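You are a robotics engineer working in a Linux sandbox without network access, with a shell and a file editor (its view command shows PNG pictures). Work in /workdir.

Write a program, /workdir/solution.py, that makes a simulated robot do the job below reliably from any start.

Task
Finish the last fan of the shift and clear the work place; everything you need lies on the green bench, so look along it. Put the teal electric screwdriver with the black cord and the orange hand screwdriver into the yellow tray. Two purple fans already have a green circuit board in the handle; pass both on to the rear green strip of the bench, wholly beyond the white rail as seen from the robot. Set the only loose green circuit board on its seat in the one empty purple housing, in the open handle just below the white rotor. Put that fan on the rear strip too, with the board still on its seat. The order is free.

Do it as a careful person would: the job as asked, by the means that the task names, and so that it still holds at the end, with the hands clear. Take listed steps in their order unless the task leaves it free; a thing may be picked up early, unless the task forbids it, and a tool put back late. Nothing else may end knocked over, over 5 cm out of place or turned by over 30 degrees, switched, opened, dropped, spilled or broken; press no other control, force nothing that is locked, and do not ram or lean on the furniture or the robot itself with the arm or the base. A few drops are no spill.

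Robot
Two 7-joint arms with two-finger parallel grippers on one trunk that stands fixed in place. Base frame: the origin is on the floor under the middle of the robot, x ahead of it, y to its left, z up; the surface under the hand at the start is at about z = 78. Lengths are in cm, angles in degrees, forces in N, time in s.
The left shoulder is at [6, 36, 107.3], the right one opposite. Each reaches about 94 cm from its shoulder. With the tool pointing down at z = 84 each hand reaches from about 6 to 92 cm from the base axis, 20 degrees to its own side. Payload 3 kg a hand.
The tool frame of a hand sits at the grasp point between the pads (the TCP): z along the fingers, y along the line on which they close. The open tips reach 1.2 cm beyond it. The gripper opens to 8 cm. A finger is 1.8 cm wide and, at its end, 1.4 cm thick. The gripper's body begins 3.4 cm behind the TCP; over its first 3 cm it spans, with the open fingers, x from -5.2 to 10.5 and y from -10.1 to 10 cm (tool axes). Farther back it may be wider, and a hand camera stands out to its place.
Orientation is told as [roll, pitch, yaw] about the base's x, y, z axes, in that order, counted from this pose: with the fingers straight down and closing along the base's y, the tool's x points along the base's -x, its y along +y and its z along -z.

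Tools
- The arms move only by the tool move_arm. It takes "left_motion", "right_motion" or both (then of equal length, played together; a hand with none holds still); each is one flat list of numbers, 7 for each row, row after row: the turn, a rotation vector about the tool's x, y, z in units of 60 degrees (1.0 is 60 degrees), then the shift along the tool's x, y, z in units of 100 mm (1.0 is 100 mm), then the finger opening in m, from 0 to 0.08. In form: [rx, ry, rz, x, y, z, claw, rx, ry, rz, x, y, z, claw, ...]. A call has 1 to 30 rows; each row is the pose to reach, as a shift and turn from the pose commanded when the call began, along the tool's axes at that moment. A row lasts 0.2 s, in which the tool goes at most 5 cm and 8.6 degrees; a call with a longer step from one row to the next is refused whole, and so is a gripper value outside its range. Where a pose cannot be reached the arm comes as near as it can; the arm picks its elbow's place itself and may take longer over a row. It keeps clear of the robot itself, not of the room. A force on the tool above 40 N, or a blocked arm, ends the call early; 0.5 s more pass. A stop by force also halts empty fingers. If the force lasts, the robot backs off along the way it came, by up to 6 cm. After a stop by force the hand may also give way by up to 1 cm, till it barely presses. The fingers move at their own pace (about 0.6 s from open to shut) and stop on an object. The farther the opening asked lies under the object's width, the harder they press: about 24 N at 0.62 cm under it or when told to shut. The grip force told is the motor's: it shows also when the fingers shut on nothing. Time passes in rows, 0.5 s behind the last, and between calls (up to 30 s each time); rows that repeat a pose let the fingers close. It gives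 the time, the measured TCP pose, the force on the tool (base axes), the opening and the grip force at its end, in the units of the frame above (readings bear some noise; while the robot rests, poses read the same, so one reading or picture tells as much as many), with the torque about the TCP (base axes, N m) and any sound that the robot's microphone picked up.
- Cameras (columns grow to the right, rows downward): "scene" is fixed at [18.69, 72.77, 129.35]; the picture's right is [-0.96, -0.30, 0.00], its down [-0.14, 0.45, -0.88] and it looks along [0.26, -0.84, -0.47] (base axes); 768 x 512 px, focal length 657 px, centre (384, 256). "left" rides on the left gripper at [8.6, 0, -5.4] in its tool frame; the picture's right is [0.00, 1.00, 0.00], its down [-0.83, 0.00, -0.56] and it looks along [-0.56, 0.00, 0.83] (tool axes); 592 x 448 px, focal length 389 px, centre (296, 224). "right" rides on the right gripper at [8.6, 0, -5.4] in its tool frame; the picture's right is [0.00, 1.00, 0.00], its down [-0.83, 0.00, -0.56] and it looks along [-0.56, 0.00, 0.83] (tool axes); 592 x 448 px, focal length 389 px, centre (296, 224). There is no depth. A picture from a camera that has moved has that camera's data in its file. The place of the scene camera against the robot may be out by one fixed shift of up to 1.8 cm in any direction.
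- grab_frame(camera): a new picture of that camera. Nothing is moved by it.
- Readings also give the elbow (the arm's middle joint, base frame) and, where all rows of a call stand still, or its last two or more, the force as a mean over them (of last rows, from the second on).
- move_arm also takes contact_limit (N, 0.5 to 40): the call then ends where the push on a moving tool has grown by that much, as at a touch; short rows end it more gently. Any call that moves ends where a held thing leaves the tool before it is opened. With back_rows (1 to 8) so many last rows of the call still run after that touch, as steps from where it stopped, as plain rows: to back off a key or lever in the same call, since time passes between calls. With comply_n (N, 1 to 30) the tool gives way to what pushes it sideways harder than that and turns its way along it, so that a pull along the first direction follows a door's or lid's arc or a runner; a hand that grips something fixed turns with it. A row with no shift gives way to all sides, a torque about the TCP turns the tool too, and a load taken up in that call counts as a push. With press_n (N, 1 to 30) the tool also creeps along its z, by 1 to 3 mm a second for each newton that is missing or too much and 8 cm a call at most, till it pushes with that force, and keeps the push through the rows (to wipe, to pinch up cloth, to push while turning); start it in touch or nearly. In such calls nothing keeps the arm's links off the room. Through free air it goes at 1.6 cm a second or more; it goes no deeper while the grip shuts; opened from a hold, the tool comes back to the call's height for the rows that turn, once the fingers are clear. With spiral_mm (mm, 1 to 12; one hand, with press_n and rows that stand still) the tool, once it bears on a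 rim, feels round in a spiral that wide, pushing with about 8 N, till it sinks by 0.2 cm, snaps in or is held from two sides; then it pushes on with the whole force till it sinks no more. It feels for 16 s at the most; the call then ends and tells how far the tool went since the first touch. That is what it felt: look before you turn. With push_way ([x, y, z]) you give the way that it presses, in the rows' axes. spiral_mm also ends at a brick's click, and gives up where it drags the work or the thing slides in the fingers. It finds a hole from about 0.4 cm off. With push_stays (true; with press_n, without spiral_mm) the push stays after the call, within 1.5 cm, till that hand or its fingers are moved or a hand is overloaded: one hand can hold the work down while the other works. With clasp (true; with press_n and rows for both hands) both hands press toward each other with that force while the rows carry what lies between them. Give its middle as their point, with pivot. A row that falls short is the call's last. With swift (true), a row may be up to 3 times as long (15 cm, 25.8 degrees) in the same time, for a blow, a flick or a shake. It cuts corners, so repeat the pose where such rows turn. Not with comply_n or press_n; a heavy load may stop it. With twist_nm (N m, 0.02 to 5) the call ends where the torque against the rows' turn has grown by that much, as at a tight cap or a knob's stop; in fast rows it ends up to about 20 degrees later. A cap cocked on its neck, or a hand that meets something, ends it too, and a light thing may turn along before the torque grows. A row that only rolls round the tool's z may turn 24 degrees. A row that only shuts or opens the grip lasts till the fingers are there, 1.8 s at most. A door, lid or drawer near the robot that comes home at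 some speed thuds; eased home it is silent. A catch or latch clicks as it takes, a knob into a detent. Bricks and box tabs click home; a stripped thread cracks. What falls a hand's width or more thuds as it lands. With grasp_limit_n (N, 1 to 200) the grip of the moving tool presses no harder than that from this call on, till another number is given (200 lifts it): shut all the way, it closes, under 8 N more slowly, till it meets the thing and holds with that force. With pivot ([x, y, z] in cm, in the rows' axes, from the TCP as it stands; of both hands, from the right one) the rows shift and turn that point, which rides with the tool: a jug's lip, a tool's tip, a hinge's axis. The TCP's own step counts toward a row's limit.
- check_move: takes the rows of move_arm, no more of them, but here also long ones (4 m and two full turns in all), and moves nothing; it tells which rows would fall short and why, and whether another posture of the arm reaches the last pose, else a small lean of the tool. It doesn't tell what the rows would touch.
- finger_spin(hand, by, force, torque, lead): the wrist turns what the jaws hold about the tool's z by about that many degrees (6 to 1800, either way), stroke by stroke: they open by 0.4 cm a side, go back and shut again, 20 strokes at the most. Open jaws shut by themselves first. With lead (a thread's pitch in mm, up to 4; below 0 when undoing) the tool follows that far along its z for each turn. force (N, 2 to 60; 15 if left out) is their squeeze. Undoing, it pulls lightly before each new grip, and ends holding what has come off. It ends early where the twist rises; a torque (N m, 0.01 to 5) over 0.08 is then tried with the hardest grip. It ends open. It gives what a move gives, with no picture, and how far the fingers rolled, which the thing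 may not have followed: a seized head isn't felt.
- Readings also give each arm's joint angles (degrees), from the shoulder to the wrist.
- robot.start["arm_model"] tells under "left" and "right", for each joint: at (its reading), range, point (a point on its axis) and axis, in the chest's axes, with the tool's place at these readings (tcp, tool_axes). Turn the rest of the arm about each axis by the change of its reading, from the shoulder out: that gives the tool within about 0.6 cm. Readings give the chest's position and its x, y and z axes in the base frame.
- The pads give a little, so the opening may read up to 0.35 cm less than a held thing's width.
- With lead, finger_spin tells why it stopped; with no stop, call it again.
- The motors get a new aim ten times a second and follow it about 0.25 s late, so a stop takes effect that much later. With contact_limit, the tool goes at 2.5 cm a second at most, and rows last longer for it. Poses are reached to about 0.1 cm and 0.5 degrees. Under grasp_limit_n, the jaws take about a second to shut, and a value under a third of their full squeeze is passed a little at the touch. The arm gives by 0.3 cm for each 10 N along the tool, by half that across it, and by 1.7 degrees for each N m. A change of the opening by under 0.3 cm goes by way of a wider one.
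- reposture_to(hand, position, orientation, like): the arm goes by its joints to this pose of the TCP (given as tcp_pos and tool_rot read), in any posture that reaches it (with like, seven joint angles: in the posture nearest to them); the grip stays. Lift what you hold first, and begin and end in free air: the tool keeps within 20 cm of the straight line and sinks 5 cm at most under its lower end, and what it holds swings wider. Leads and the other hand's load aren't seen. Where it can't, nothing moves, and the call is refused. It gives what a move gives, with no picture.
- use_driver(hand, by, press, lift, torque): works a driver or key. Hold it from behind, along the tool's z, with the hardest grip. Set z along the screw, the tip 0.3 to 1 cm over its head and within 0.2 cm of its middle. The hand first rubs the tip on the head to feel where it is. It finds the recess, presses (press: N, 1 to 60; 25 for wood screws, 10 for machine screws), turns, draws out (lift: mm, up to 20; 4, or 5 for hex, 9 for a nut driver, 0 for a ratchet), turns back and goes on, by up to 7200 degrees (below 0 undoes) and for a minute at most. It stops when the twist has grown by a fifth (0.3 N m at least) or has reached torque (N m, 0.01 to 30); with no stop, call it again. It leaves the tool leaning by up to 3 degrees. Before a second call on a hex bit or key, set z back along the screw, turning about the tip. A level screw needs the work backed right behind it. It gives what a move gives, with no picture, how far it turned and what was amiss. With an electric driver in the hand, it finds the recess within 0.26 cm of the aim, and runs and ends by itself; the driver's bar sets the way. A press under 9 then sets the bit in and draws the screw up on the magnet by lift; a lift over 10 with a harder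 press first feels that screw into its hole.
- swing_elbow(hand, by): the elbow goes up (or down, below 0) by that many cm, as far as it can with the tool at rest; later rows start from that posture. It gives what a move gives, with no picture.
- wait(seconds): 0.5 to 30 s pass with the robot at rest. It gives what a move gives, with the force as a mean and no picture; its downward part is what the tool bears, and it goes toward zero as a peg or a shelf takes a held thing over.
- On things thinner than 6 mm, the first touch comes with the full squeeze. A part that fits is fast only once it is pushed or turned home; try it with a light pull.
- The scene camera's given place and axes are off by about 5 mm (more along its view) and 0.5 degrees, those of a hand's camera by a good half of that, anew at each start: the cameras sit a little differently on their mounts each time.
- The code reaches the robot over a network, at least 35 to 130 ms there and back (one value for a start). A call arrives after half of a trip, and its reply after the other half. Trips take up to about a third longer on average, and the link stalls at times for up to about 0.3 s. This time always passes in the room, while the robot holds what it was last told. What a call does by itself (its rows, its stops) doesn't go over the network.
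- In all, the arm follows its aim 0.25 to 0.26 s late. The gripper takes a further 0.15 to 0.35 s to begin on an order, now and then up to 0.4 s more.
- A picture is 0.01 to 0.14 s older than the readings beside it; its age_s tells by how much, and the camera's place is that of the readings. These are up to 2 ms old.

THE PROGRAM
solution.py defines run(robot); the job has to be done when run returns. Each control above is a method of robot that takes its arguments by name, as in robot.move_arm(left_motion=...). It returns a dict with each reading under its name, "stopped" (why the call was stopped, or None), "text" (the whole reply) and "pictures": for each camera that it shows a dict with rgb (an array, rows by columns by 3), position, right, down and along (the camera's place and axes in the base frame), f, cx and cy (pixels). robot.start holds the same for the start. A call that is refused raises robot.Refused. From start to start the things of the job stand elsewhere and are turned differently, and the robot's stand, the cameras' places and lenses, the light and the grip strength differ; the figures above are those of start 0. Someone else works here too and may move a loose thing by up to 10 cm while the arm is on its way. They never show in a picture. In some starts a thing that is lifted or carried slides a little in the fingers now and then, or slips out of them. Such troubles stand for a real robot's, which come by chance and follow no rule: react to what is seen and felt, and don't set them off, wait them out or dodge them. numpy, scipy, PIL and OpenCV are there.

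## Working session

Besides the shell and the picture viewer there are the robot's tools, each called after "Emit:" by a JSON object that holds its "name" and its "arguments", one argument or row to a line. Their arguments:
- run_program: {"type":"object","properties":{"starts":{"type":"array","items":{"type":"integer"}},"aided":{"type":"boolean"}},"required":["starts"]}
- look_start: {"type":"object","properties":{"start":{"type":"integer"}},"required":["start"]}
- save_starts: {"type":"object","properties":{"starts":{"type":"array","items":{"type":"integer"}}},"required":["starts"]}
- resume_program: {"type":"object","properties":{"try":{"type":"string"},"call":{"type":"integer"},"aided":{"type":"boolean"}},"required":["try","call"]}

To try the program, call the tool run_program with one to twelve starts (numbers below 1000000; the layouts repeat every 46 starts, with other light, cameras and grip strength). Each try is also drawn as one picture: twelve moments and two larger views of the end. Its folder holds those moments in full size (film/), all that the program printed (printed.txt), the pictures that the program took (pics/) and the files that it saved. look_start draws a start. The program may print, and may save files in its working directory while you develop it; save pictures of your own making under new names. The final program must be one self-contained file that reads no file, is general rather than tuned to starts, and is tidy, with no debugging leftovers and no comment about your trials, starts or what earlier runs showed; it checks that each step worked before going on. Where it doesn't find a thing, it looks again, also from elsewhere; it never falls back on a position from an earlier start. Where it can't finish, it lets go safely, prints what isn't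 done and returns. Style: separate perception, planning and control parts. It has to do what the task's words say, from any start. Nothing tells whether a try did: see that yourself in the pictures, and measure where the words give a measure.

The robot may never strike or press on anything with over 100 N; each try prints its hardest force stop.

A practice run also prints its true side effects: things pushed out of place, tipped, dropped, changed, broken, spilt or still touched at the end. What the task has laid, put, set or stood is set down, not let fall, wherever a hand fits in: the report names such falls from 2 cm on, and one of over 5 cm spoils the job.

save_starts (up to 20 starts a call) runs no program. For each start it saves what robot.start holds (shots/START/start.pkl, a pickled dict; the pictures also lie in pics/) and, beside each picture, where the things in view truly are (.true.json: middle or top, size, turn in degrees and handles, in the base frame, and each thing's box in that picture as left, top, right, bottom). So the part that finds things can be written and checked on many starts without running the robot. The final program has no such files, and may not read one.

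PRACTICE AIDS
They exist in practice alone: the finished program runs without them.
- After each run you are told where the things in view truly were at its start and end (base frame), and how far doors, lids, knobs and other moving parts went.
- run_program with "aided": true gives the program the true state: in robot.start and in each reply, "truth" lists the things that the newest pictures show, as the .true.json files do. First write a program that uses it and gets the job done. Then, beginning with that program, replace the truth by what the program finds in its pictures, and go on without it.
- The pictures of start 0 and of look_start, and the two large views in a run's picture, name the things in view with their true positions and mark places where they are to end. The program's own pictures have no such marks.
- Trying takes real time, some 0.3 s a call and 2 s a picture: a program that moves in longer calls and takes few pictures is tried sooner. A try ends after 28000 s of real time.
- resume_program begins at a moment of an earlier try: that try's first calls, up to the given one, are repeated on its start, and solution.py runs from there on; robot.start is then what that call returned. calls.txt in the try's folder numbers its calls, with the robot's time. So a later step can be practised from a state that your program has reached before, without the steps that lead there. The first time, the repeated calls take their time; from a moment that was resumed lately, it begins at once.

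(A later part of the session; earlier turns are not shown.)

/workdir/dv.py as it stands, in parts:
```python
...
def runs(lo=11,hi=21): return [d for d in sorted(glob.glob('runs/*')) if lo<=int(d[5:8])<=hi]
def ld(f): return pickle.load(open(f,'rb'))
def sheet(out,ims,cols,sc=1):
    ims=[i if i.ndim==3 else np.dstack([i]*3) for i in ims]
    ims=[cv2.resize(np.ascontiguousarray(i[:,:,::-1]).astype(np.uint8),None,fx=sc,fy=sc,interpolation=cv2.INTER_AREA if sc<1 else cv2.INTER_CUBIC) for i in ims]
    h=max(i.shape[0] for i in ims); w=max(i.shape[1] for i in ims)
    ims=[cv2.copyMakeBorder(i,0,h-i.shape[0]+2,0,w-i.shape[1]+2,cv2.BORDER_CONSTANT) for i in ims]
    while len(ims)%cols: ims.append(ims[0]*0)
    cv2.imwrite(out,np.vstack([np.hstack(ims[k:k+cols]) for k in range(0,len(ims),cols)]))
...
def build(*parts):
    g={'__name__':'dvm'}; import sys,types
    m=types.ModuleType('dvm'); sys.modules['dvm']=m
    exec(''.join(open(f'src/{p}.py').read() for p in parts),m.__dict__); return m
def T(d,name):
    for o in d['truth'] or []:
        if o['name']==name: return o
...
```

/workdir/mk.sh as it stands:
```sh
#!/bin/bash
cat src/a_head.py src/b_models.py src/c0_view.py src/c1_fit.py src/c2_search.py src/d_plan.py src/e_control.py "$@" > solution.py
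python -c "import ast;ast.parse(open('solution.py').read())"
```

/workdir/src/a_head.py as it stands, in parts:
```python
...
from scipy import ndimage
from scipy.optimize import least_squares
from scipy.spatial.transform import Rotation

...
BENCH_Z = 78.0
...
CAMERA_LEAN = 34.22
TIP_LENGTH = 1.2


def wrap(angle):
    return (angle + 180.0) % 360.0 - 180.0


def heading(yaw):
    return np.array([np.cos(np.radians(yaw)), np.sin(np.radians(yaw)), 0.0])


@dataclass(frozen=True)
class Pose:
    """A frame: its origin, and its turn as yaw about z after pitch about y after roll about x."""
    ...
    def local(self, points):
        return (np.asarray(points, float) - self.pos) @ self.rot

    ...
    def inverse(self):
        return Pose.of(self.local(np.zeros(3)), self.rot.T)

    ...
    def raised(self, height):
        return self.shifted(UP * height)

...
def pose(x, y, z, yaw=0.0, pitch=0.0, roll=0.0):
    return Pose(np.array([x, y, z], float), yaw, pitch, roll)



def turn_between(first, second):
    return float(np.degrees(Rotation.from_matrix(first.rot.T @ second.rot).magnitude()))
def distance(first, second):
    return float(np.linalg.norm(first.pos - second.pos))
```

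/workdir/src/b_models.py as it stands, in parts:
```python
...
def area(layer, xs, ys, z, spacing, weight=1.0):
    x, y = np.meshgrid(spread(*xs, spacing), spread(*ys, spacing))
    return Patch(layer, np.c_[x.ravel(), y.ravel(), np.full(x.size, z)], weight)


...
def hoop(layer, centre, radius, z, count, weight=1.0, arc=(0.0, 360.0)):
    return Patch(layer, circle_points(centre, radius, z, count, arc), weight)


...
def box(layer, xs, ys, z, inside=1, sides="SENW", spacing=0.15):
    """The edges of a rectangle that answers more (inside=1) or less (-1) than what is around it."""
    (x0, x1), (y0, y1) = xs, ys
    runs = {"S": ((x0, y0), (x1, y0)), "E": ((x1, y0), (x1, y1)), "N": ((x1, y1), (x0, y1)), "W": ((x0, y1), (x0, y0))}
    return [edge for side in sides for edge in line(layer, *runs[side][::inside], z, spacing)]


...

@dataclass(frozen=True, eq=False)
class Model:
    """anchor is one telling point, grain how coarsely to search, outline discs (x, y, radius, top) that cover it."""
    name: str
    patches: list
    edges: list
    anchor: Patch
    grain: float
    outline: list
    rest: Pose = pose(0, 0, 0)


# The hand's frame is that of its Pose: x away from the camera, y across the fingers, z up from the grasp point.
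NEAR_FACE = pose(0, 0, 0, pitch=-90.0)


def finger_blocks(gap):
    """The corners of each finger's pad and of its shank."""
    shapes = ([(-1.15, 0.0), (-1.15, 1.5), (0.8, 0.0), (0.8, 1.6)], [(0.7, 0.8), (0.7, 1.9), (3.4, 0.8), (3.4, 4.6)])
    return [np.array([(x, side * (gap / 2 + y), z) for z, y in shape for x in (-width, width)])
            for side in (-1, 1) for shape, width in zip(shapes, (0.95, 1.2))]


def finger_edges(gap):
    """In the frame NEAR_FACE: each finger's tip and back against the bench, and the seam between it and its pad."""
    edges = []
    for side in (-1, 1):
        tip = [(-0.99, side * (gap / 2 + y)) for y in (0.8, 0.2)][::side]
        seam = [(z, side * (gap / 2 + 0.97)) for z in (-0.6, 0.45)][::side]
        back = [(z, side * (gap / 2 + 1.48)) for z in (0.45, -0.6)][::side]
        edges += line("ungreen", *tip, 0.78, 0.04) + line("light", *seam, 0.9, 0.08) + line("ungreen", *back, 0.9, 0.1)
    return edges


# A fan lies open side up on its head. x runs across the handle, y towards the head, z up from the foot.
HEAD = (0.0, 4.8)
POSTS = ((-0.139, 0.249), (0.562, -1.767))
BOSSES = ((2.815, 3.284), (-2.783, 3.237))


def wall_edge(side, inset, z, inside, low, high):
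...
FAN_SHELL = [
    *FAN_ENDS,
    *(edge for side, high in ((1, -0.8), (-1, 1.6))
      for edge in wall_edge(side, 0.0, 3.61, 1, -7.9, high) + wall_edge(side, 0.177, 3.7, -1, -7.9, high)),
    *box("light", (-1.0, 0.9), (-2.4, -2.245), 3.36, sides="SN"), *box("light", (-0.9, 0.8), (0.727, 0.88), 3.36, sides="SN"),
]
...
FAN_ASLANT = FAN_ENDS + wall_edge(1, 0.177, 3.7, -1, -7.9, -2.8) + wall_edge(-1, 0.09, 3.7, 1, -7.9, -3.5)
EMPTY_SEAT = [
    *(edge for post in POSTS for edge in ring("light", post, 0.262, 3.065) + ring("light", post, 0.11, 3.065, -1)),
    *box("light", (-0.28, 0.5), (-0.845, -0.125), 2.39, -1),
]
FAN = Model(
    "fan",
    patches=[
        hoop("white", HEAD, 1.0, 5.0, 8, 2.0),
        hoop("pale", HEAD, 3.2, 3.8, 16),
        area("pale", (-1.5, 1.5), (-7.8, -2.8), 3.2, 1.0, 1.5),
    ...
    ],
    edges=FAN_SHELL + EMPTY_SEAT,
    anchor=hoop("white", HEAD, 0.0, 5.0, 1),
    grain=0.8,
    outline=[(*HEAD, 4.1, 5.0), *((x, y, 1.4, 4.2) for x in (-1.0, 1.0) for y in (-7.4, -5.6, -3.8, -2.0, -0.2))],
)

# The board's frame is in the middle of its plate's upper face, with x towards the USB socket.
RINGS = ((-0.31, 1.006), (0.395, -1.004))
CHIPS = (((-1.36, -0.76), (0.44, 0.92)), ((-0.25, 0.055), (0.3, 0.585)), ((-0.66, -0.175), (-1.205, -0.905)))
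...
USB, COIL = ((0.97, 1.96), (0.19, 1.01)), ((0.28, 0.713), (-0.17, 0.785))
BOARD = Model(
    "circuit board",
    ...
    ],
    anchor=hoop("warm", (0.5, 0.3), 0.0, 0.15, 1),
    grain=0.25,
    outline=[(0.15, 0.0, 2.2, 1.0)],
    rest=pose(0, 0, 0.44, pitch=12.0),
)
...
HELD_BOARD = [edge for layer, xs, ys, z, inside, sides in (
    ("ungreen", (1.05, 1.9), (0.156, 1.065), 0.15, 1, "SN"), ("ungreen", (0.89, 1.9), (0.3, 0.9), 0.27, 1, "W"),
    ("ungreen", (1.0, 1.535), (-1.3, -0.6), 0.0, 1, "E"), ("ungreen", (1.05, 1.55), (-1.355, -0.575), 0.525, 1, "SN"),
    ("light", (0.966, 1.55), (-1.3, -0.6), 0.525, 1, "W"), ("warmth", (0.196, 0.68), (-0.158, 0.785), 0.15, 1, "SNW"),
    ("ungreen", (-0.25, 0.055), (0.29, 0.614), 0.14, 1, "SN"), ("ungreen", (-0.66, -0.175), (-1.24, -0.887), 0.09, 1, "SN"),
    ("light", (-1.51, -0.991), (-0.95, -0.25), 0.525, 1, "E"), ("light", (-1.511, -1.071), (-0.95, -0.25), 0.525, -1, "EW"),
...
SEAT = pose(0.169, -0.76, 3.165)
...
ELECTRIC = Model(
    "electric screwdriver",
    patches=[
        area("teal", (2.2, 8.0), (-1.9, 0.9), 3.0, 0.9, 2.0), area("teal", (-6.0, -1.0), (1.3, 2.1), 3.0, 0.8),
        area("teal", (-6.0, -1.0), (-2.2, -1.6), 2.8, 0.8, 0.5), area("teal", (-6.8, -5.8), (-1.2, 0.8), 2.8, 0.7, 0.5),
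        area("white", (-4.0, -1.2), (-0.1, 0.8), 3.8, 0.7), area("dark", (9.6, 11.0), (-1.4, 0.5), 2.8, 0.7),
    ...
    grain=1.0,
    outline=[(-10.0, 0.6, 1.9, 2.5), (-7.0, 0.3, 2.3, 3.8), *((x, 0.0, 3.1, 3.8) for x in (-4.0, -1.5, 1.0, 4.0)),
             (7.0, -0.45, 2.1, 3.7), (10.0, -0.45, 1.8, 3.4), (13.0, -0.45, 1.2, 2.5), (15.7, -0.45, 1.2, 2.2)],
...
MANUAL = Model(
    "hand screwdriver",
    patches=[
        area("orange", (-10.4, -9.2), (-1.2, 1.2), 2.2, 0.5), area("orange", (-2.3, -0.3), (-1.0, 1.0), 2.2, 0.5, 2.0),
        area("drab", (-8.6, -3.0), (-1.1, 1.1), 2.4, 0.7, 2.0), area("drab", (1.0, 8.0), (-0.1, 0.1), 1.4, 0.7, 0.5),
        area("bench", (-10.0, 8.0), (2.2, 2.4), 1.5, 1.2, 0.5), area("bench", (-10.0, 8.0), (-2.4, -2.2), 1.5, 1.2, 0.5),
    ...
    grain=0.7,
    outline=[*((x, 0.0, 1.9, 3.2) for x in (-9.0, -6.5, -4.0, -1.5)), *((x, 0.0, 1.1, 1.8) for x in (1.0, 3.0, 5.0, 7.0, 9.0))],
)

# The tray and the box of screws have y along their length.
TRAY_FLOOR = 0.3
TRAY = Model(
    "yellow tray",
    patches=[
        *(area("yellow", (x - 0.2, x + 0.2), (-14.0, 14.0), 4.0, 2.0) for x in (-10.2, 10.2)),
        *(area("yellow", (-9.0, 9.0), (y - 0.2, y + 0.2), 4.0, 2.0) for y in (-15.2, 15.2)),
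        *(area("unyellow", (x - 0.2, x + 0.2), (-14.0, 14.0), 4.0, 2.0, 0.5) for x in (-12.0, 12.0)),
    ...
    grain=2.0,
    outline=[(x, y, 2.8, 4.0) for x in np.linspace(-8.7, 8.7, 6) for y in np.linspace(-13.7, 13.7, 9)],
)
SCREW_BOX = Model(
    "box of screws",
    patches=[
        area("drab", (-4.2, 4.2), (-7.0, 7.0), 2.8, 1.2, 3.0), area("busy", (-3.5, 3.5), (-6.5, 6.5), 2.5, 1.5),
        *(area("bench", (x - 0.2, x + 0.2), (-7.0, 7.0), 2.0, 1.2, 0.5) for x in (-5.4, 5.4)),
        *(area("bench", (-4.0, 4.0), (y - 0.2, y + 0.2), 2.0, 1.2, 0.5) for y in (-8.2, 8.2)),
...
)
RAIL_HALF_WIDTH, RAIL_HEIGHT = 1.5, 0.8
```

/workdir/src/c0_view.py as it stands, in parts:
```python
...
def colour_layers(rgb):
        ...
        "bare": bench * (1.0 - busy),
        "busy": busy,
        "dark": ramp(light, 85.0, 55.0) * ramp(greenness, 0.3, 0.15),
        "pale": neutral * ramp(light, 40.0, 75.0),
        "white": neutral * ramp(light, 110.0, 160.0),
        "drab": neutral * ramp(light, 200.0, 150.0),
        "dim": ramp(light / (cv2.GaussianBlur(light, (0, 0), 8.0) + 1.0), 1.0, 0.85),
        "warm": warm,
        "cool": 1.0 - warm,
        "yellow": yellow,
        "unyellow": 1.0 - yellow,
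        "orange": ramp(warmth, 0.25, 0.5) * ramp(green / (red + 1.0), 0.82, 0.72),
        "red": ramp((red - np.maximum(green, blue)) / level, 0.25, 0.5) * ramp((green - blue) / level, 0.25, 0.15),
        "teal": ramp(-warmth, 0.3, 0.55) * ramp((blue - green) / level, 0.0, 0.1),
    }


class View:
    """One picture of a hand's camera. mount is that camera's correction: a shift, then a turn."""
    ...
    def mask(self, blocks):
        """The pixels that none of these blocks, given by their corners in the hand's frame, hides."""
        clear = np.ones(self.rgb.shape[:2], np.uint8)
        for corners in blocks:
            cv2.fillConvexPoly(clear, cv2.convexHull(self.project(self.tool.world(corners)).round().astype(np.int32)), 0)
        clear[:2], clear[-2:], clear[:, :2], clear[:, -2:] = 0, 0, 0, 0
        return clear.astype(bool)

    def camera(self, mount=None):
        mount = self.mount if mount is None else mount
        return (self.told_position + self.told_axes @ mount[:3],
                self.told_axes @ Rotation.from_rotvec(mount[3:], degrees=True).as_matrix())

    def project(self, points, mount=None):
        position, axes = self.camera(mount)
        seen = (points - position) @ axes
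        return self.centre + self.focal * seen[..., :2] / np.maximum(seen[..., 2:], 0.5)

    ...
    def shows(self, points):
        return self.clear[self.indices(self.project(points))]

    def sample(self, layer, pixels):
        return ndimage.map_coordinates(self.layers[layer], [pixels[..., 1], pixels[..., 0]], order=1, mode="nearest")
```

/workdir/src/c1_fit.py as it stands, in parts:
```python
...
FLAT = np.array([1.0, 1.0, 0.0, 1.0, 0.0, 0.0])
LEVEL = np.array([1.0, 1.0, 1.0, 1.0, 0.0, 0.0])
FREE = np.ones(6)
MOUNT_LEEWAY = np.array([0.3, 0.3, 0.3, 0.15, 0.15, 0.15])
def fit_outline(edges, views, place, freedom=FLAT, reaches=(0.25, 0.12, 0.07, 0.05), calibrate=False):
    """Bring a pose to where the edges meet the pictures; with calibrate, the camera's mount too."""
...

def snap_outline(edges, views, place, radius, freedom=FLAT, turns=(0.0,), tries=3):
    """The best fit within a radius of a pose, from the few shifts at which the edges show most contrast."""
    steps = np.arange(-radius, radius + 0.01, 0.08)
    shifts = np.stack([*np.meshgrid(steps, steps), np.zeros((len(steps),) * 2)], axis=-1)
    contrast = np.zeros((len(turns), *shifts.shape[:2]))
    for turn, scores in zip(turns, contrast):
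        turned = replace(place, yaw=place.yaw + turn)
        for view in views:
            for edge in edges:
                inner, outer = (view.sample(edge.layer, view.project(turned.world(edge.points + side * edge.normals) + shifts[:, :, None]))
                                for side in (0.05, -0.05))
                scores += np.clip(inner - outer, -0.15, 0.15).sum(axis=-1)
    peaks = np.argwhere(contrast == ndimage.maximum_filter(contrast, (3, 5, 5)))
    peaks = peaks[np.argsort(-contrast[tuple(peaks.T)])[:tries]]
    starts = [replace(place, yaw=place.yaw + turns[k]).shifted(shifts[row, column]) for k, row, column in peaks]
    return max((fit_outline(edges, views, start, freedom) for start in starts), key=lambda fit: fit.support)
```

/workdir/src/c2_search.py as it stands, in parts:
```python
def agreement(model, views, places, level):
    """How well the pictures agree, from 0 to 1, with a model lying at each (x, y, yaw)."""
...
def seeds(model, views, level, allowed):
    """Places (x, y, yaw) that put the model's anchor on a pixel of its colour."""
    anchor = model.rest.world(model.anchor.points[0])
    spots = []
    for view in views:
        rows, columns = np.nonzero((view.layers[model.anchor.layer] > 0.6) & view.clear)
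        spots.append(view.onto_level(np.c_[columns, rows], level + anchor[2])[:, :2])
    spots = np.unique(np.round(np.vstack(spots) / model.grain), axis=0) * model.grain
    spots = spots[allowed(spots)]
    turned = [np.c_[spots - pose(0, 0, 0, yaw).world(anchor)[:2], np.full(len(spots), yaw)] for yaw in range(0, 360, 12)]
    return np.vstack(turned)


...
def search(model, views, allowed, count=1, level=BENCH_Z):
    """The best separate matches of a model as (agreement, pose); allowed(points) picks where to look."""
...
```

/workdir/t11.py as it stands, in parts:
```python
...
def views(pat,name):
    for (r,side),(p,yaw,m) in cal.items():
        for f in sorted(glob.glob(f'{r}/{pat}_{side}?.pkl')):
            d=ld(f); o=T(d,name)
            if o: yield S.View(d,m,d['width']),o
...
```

View /workdir/v/a.png

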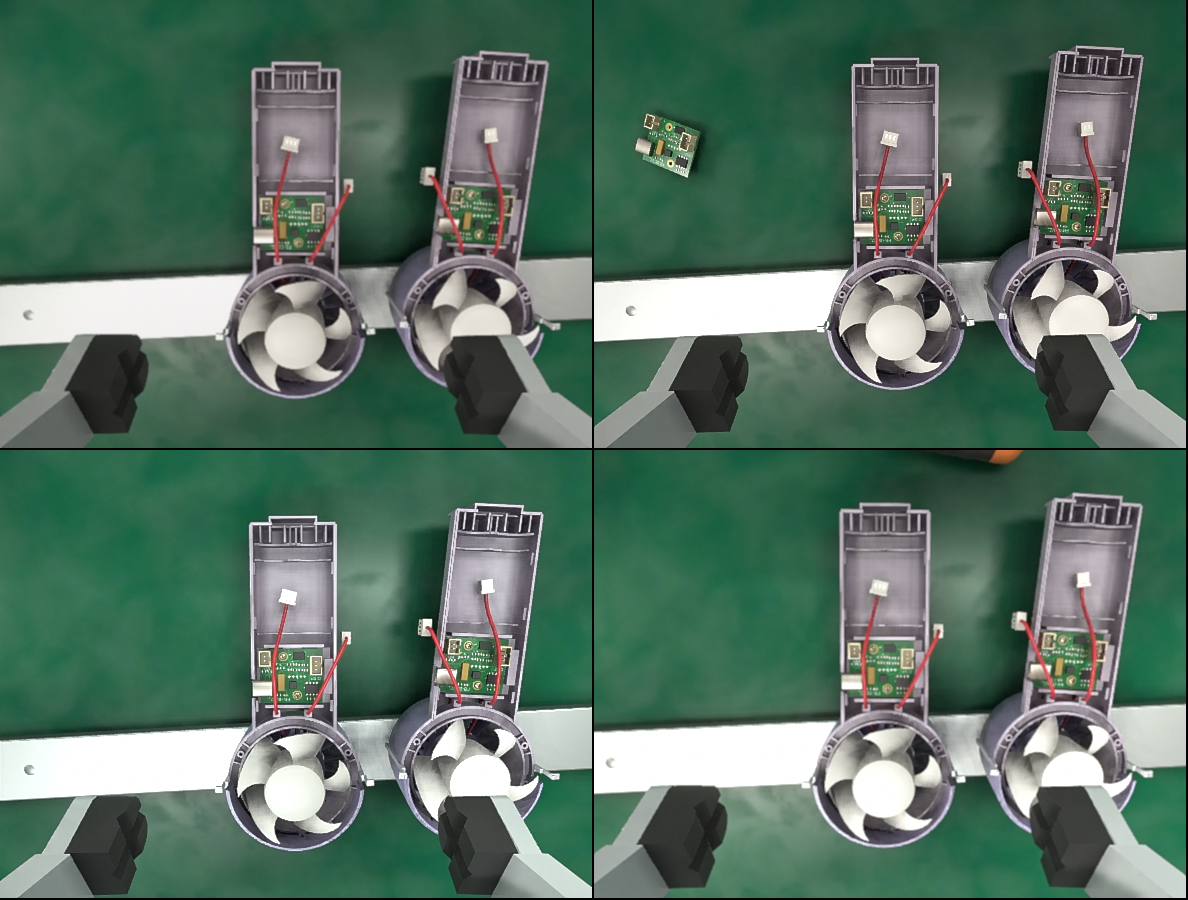

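```bash
cd /workdir; cp -r src src_old; python - <<'E'
import re
s=open('src/a_head.py').read()
s=s.replace('''    return Pose(np.array([x, y, z], float), yaw, pitch, roll)



def turn''','''    return Pose(np.array([x, y, z], float), yaw, pitch, roll)


def turn''')
s=s.replace('''def heading(yaw):
    return np.array([np.cos(np.radians(yaw)), np.sin(np.radians(yaw)), 0.0])


''','')
s=s.replace("from scipy.optimize import least_squares\n","from scipy.optimize import least_squares\n")
s=s.replace("TIP_LENGTH = 1.2\n","TIP_LENGTH = 1.2\nWIDE_OPEN = 8.0\n")
s=s.replace('''    return float(np.linalg.norm(first.pos - second.pos))
''','''    return float(np.linalg.norm(first.pos - second.pos))


def gaps(points, discs):
    """For each point and each disc (x, y, radius, ...), the level distance to the disc's rim."""
    return np.linalg.norm(points[..., None, :2] - discs[:, :2], axis=-1) - discs[:, 2]

''')
open('src/a_head.py','w').write(s)

s=open('src/b_models.py').read()
a=s.index('@dataclass(frozen=True, eq=False)\nclass Model'); b=s.index("# The hand's frame is that")
s=s[:a]+'''@dataclass(frozen=True, eq=False)
class Grip:
    """The hand's pose in a thing's frame, its opening beforehand, the width it meets and how hard it presses."""
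    pose: Pose
    opening: float
    width: float
    force: float = 200.0


def either_way(place, *details):
    """A grip, and the same one with the camera on the other side."""
    return [Grip(place @ pose(0, 0, 0, turn), *details) for turn in (180.0, 0.0)]


@dataclass(frozen=True, eq=False)
class Model:
    name: str
    patches: list
    edges: list
    anchor: Patch  # one telling point, from which a search starts
    grain: float  # how coarsely it may be searched for
    outline: list  # discs (x, y, radius, top) that cover it
    span: float = 36.0  # the camera's distance for a close look
    grips: tuple = ()
    levels: tuple = (0.0,)  # the heights over the bench of what it may lie on
    rest: Pose = pose(0, 0, 0)  # how it lies on a level surface


# The rail's frame has y along it and x away from the robot.
RAIL_HALF_WIDTH, RAIL_TOP = 2.0, 0.8
RAIL = Model(
    "white rail",
    patches=[area("pale", (-1.6, 1.6), (-45.0, 45.0), RAIL_TOP, 1.6, 2.0),
             *(area("bench", xs, (-45.0, 45.0), RAIL_TOP, 1.6) for xs in ((-3.4, -2.6), (2.4, 3.2)))],
    edges=box("ungreen", (-RAIL_HALF_WIDTH, RAIL_HALF_WIDTH), (-45.0, 45.0), RAIL_TOP, sides="EW", spacing=1.5),
    anchor=hoop("pale", (0.0, 0.0), 0.0, RAIL_TOP, 1),
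    grain=0.5,
    outline=[],
)

'''+s[b:]
s=s.replace("RAIL_HALF_WIDTH, RAIL_HEIGHT = 1.5, 0.8\n","")
s=s.replace('''def finger_edges(gap):''','''def hand_underside(gap):
    """Points (x, y, z, radius) on the underside of the fingers, the gripper's body and its camera."""
    fingers = [(x, side * (gap / 2 + y), z, 0.0) for side in (-1, 1) for x in (-0.9, 0.9)
               for y, z in ((0.0, -TIP_LENGTH), (1.5, -TIP_LENGTH), (1.9, 0.7), (2.8, 1.6), (3.7, 2.5))]
    body = [(x, y, 3.4, 0.0) for x in np.linspace(-5.2, 5.2, 5) for y in np.linspace(-10.1, 10.1, 9)]
    return np.array(fingers + body + [(x, y, 3.4, 0.0) for x in (-10.5, -8.0) for y in (-3.0, 0.0, 3.0)])


def finger_edges(gap):''')
s=s.replace("    edges=FAN_SHELL + EMPTY_SEAT,","    edges=FAN_SHELL,")
s=s.replace('''for y in (-7.4, -5.6, -3.8, -2.0, -0.2))],
''','''for y in (-7.4, -5.6, -3.8, -2.0, -0.2))],
    span=18.0,
    grips=(*either_way(pose(0.0, -4.6, 3.0, 90.0), 6.2, 4.2),),
    levels=(0.0, RAIL_TOP),
''')
s=s.replace('''BOARD = Model(''','''# Held by its narrow white socket, the board leaves its rim free to go into the housing.
SOCKET_GRIPS = either_way(pose(-1.1, -0.6, 0.28, pitch=-6.0) @ pose(0, 0, TIP_LENGTH), 1.5, 0.9, 8.0)
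BOARD = Model(''')
s=s.replace('''    rest=pose(0, 0, 0.44, pitch=12.0),''','''    span=16.0,
    grips=(*SOCKET_GRIPS, *either_way(pose(0, 0, 0, pitch=-12.0) @ pose(0.17, 0.45, 0.9, 90.0), 4.8, 3.5, 8.0)),
    levels=(0.0, RAIL_TOP),
    rest=pose(0, 0, 0.44, pitch=12.0),''')
s=s.replace('anchor=hoop("warm", (0.5, 0.3)','anchor=hoop("trim", (0.5, 0.3)')
a=s.index("    outline=[(-10.0, 0.6"); b=s.index(")\nMANUAL")
s=s[:a]+'''    outline=[(-10.0, 0.6, 1.6, 2.5), (-7.0, 0.3, 2.2, 3.6), (7.0, -0.45, 2.0, 3.7), (10.0, -0.45, 1.7, 3.4),
             *((x, 0.0, radius, top) for x in (-4.0, -1.5, 1.0, 4.0) for radius, top in ((3.0, 2.9), (2.1, 3.8))),
             (13.0, -0.45, 1.1, 2.5), (15.0, -0.45, 0.9, 2.2), (16.4, -0.45, 0.6, 2.2)],
    span=26.0,
    grips=(*either_way(pose(-0.75, 0.0, 1.9), 7.0, 5.05),),
'''+s[b:]
a=s.index("    outline=[*((x, 0.0, 1.9, 3.2)"); b=s.index(")\n\n# The tray and")
s=s[:a]+'''    outline=[*((x, 0.0, radius, top) for x in (-9.0, -7.0, -5.0, -3.0, -1.2) for radius, top in ((1.8, 2.4), (1.2, 3.2))),
             *((x, 0.0, 0.9, 1.8) for x in np.linspace(1.0, 9.0, 6))],
    span=24.0,
    grips=(*either_way(pose(-4.3, 0.0, 1.7), 5.2, 3.1),),
'''+s[b:]
s=s.replace("TRAY_FLOOR = 0.3\n","TRAY_FLOOR, TRAY_INSIDE = 0.3, np.array([10.0, 15.0])\n")
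s=s.replace("    outline=[(x, y, 2.8, 4.0) for x in np.linspace(-8.7, 8.7, 6) for y in np.linspace(-13.7, 13.7, 9)],",
'''    outline=[*((x, y, 0.7, 4.0) for x in (-10.5, 10.5) for y in np.linspace(-15.5, 15.5, 32)),
             *((x, y, 0.7, 4.0) for x in np.linspace(-9.5, 9.5, 20) for y in (-15.5, 15.5))],''')
open('src/b_models.py','w').write(s)

s=open('src/c0_view.py').read()
s=s.replace('''        "cool": 1.0''','''        "trim": warm * busy,
        "cool": 1.0''')
s=re.sub(r'        "red": .*\n','',s)
open('src/c0_view.py','w').write(s)
E
cat > src/c3_bench.py <<'E'


def refine(model, views, place):
    """A match brought to its edges."""
    return max((snap_outline(model.edges, views, place.raised(level) @ model.rest, model.grain, FLAT, (-3.0, 0.0, 3.0))
                for level in model.levels), key=lambda fit: fit.support)


def mount_from_fingers(picture, tool):
    """A camera's correction, from where it sees its own open fingers, and the support for it."""
    view = View(picture, tool, WIDE_OPEN, np.zeros(6))
    view.clear = view.mask([])
    fit = fit_outline(finger_edges(WIDE_OPEN), [view], tool @ NEAR_FACE, np.zeros(6), (0.6, 0.4, 0.25, 0.12, 0.07, 0.05), True)
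    return view.mount, fit.support


def mount_from_fan(views, fan):
    """Correct the camera that took these views, from all sides of a fan; gives the fan's fit."""
    points = np.vstack([edge.points for edge in FAN_SHELL])[::4]
    pixels = [view.project(snap_outline(FAN_SHELL, [view], fan, 0.8, LEVEL).pose.world(points)) for view in views]

    def misses(state):
        world = pose(*state[:2], fan.pos[2], state[2]).world(points)
        return np.r_[np.ravel([view.project(world, state[3:]) for view in views] - np.array(pixels)), 2.0 * state[3:] / MOUNT_LEEWAY]

    state = least_squares(misses, np.r_[fan.pos[:2], fan.yaw, views[0].mount]).x
    views[0].mount[:] = state[3:]
    return fit_outline(FAN_SHELL, views, pose(*state[:2], fan.pos[2], state[2]), FLAT, (0.12, 0.07, 0.05), True)


def find_rail(views):
    places = np.array([(x, 0.0, yaw) for x in np.arange(45.0, 90.0, RAIL.grain) for yaw in np.arange(-10.0, 10.1, 1.0)])
    scores = agreement(RAIL, views, places, BENCH_Z)
    x, y, yaw = places[scores.argmax()]
    if scores.max() < FAIR_MATCH:
        return None
    return fit_outline(RAIL.edges, views, pose(x, y, BENCH_Z, yaw), FLAT, (0.8, 0.4)).pose


def emptiness(view, fan):
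    """How much more a fan's seat looks bare than covered by a board."""
    return (fit_outline(EMPTY_SEAT, [view], fan, FLAT, (0.1, 0.05)).support
            - snap_outline(BOARD.edges, [view], fan @ SEAT, 0.3).support)


def fit_tilted_board(views, place):
    """The board's full pose, from views of several sides."""
    starts = [replace(place, pitch=place.pitch + pitch, roll=place.roll + roll)
              for pitch, roll in ((0, 0), (-12, 0), (12, 0), (-8, 8), (-8, -8))]
    return max((fit_outline(BOARD.edges, views, start, FREE) for start in starts), key=lambda fit: fit.support)


def board_on_fan(view, fan):
    """Where the board lies on a fan, or None."""
    places = [fan.pose @ SEAT]
    for _, place in search(BOARD, [view], lambda spots: gaps(spots, fan.discs).min(axis=1) < 0.0, level=fan.pose.pos[2] + 2.9):
        places += [place @ replace(BOARD.rest, pitch=pitch) for pitch in (0.0, 20.0)]
    fit = max((snap_outline(BOARD.edges, [view], place, 0.4, FREE) for place in places), key=lambda fit: fit.support)
    return fit.pose if fit.support > 0.58 else None


def board_in_hand(view, grip):
    """The hand's true pose in the frame of the board that it holds, or None."""
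    expected = view.tool @ grip.inverse()
    for pitch, radius in ((0.0, 0.2), (10.0, 0.5), (-10.0, 0.5), (22.0, 0.5), (-22.0, 0.5)):
        fit = snap_outline(HELD_BOARD, [view], expected @ pose(0, 0, 0, pitch=pitch), radius, FREE)
        if fit.support > 0.62:
            return fit.pose.inverse() @ view.tool
    return None


def fan_under_hand(view, fan):
    """A fan's pose as seen past the held board, or None."""
    fit = snap_outline(FAN_ASLANT, [view], fan, 0.8, LEVEL, (-5.0, -2.5, 0.0, 2.5, 5.0))
    return fit.pose if fit.support > 0.6 else None


def is_seated(board, fan):
    off = (fan @ SEAT).inverse() @ board
    return np.linalg.norm(off.pos[:2]) < 0.25 and off.pos[2] < 0.14 and off.tilt < 3.5 and abs(off.yaw) < 6.0


@dataclass(eq=False)
class Thing:
    """Something on the bench; its pose is None until it has been seen."""
    model: Model
    pose: Pose = None

    @property
    def discs(self):
        return self.discs_at(self.pose)

    def discs_at(self, place):
        """The discs (x, y, radius, top) that would cover it there."""
        outline = np.array(self.model.outline)
        tops = place.world(outline[:, [0, 1, 3]])
        return np.c_[tops[:, :2], outline[:, 2], tops[:, 2]]

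    def still_in(self, view):
        fit = fit_outline(self.model.edges, [view], self.pose)
        return fit.support > 0.3 and distance(fit.pose, self.pose) < 0.6


class Bench:
    """What is known of the work place."""
    CELLS = np.stack(np.meshgrid(np.arange(10.0, 110.0), np.arange(-90.0, 90.0), BENCH_Z, indexing="ij"), axis=-1)[:, :, 0]

    def __init__(self):
        self.tray, self.screw_box, self.board = Thing(TRAY), Thing(SCREW_BOX), Thing(BOARD)
        self.drivers, self.fans = [Thing(MANUAL), Thing(ELECTRIC)], [Thing(FAN) for _ in range(3)]
        self.large = [self.tray, *self.fans, *self.drivers, self.screw_box]
        self.rail = None
        self.green = np.zeros(self.CELLS.shape[:2], bool)
        self.free_space = np.zeros(self.green.shape)

    def obstacles(self, *but):
        things = [thing for thing in (*self.large, self.board) if thing.pose is not None and thing not in but]
        return np.vstack([np.empty((0, 4)), *(thing.discs for thing in things)])

    def room(self, points):
        """How far these points are from the bench's edge and from large things of no known kind."""
        return ndimage.map_coordinates(self.free_space, (points[:, :2] - self.CELLS[0, 0, :2]).T, order=1)

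    def read(self, views):
        """Take what is still unknown from views of the whole bench."""
        self.rail = self.rail or find_rail(views)
        for thing in self.large:
            if thing.pose is None:
                thing.pose = next(iter(self.candidates(thing, views)), None)
        for view in views:
            self.green |= view.shows(self.CELLS) & (view.sample("bench", view.project(self.CELLS)) > 0.5)
        covered = gaps(self.CELLS, self.obstacles()).min(axis=-1, initial=np.inf) < 1.5
        self.free_space = ndimage.distance_transform_edt(ndimage.median_filter(self.green | covered, 9))
        if self.board.pose is None:
            self.board.pose = next(iter(self.candidates(self.board, views)), None)

    def candidates(self, thing, views):
        """The likeliest poses of a thing, apart from where others lie."""
        others = self.obstacles(thing, self.board)

        def allowed(spots):
            beside_others = gaps(spots, others).min(axis=1, initial=np.inf) > 0.0
            return beside_others & (self.room(spots) > 1.0 if thing is self.board else np.abs(spots).max(axis=1) < 110.0)

        return [place @ thing.model.rest for score, place in search(thing.model, views, allowed, 3) if score > FAIR_MATCH]

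    def confirm(self, thing, view, guess):
        """Take a thing's pose from a close look, if it lies about where it was guessed to."""
        anchor = guess.world(thing.model.anchor.points)[0, :2]
        for score, place in search(thing.model, [view], lambda spots: np.linalg.norm(spots - anchor, axis=1) < 3.0):
            fit = refine(thing.model, [view], place)
            if score > FAIR_MATCH and fit.support > (0.55 if thing is self.board else 0.25):
                thing.pose = fit.pose
                return True
        return False

    def past_rail(self, discs):
        """How far each disc lies beyond the rail's far edge."""
        return self.rail.local(discs[:, :3])[:, 0] - discs[:, 2] - RAIL_HALF_WIDTH

    def in_tray(self, discs):
        return bool((np.abs(self.tray.pose.local(discs[:, :3])[:, :2]) < TRAY_INSIDE).all())

E
python - <<'E'
s=open('/workdir/src/c2_search.py').read()
s='\nFAIR_MATCH = 0.72\n\n'+s if 'FAIR_MATCH' not in s else s
s=s.replace('''    spots = spots[allowed(spots)]
''','''    spots = spots[allowed(spots)] if len(spots) else spots
''')
open('/workdir/src/c2_search.py','w').write('\n'+s)
s=open('/workdir/src/c1_fit.py').read().replace("\n\n\n\ndef snap","\n\n\ndef snap")
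open('/workdir/src/c1_fit.py','w').write(s)
E
cat > t34.py <<'E'
from dv import *
import time
S=build('a_head','b_models','c0_view','c1_fit','c2_search','c3_bench')
M=ld('cal3.pkl'); ims=[]
for r in runs(11,12):
    ds=[ld(f) for f in sorted(glob.glob(r+'/survey*.pkl'))]
    vs=[view(S,d,M[r][d['side']]) for d in ds]
    TT={}
    for d in ds:
        for o in d['truth'] or []: TT[o['name']]=o
    t=time.time(); B=S.Bench(); B.read(vs)
    out=f"{r[5:]:12s} {time.time()-t:.1f}s rail {B.rail.pos[0]:.2f} {B.rail.yaw:.1f}"
    for th,names in ((B.tray,['yellow tray']),(B.drivers[0],['hand screwdriver']),(B.drivers[1],['electric screwdriver']),(B.board,['circuit board']),*((f,[n for n in TT if 'fan housing' in n]) for f in B.fans)):
        out+=f" {th.model.name[:4]} "+('None' if th.pose is None else '%.1f'%min(np.linalg.norm((th.pose.pos-TT[n]['centre'])[:2]) for n in names))
    print(out,B.screw_box.pose and B.screw_box.pose.pos[:2].round(1))
    ims.append(np.clip(B.free_space*20,0,255))
    out=''
    for pat,th,name in (('electric_*',B.drivers[1],'electric screwdriver'),('hand_*',B.drivers[0],'hand screwdriver'),('tray_*',B.tray,'yellow tray'),('board_?0',B.board,'circuit board')):
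        for f in glob.glob(f'{r}/{pat}.pkl')[:1]:
            d=ld(f); v=view(S,d,M[r][d['side']]); o=T(d,name); t=time.time()
            ok=B.confirm(th,v,th.pose); out+=f" | {name[:4]} {ok} {th.pose.local(o['centre'])[:2].round(2)} {S.wrap(th.pose.yaw-o['yaw']):.1f} {time.time()-t:.1f}s"
    print('    ',out)
sheet('v/a.png',ims,4,1.6)
E
time python t34.py
```

```text
011_start1   6.2s rail 67.71 0.1 yell 1.1 hand 0.4 elec 0.1 circ 0.2 fan 0.2 fan 0.2 fan 0.4 [ 43.9 -14.6]
      | elec True [0.06 0.01] 90.3 0.1s | hand True [-0.05  0.04] 0.3 0.1s | yell True [ 0.15 -0.06] -179.7 0.2s | circ True [0.19 0.02] 0.1 0.2s
012_start10  5.1s rail 62.89 0.0 yell 0.5 hand 0.2 elec 0.4 circ 0.3 fan 0.2 fan 0.5 fan 0.6 [38.2 -9.8]
      | elec True [0.03 0.07] 90.3 0.1s | hand True [ 0.05 -0.03] -0.5 0.1s | yell True [-0.24 -0.46] 179.7 0.2s | circ True [ 0.18 -0.02] 0.0 0.1s
012_start11  5.9s rail 62.97 -0.5 yell 0.6 hand 0.5 elec 0.4 circ 0.5 fan 0.3 fan 0.9 fan 0.9 [38.2  0.4]
      | elec True [-0.    0.12] 89.8 0.1s | hand True [-0.05 -0.26] 0.1 0.1s | circ True [0.34 0.15] 0.1 0.1s
012_start15  5.6s rail 62.70 0.2 yell 1.1 hand 0.6 elec 0.6 circ 0.3 fan 0.4 fan 0.7 fan 0.6 [ 38.4 -10.5]
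      | elec True [ 0.16 -0.03] 89.7 0.1s | hand True [-0.08  0.07] -0.0 0.1s | yell True [-0.01 -0.09] -179.1 0.2s | circ True [0.17 0.05] -0.3 0.1s
012_start17  6.1s rail 72.82 -0.3 yell 1.1 hand 0.5 elec 0.3 circ 0.8 fan 0.2 fan 0.5 fan 0.7 [ 48.8 -14.4]
      | elec True [0.07 0.1 ] 90.1 0.1s | hand True [-0.11 -0.03] -0.7 0.1s | circ True [ 0.25 -0.02] -0.2 0.2s
012_start2   6.5s rail 72.65 0.2 yell 0.6 hand 0.5 elec 0.1 circ 0.1 fan 0.2 fan 0.4 fan 0.8 [ 48. -15.]
      | elec True [ 0.1  -0.12] 90.0 0.1s | hand True [0.02 0.12] -0.7 0.1s | circ True [0.14 0.04] 0.5 0.2s
012_start3   5.5s rail 67.89 -0.0 yell 0.5 hand 0.5 elec 0.5 circ 0.4 fan 0.2 fan 0.7 fan 0.5 [ 43.9 -14.6]
      | elec True [ 0.18 -0.04] 89.9 0.1s | hand True [-0.03 -0.01] -0.0 0.1s | yell True [0.17 0.08] 0.1 0.2s | circ True [0.2  0.06] -0.0 0.1s
012_start4   6.1s rail 72.67 0.2 yell 1.1 hand 0.6 elec 0.2 circ 0.3 fan 0.1 fan 0.8 fan 1.2 [48.  -5.2]
      | elec True [ 0.09 -0.01] 89.9 0.1s | hand True [-0.15  0.11] -0.1 0.1s | circ True [ 0.09 -0.01] 0.1 0.1s
012_start5   6.1s rail 72.95 0.2 yell 0.8 hand 0.2 elec 0.5 circ 0.3 fan 0.2 fan 0.5 fan 0.6 [48.8 -9.9]
      | elec True [-0.04  0.12] 90.1 0.1s | hand True [-0.02 -0.06] 0.1 0.1s | yell True [-0.03  0.18] 180.0 0.2s | circ True [0.24 0.01] 0.1 0.2s
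012_start7   7.1s rail 72.60 0.0 yell 0.9 hand 0.4 elec 0.4 circ 0.1 fan 0.2 fan 0.5 fan 0.3 [48.  -9.4]
      | elec True [ 0.   -0.02] 90.0 0.1s | hand True [0.07 0.07] -0.4 0.1s | yell True [-0.12 -0.17] 179.8 0.2s | circ True [0.04 0.02] -0.2 0.2s
012_start8   6.9s rail 72.85 -0.1 yell 0.7 hand 0.3 elec 0.3 circ 0.2 fan 0.4 fan 0.8 fan 0.8 [48.8 -5.6]
      | elec True [0.03 0.09] 89.8 0.1s | hand True [ 0.03 -0.  ] -0.7 0.1s | yell True [-0.11 -0.06] -179.7 0.2s | circ True [0.33 0.13] -1.3 0.1s
real	1m14.530s
user	1m11.086s
sys	0m9.141s
```

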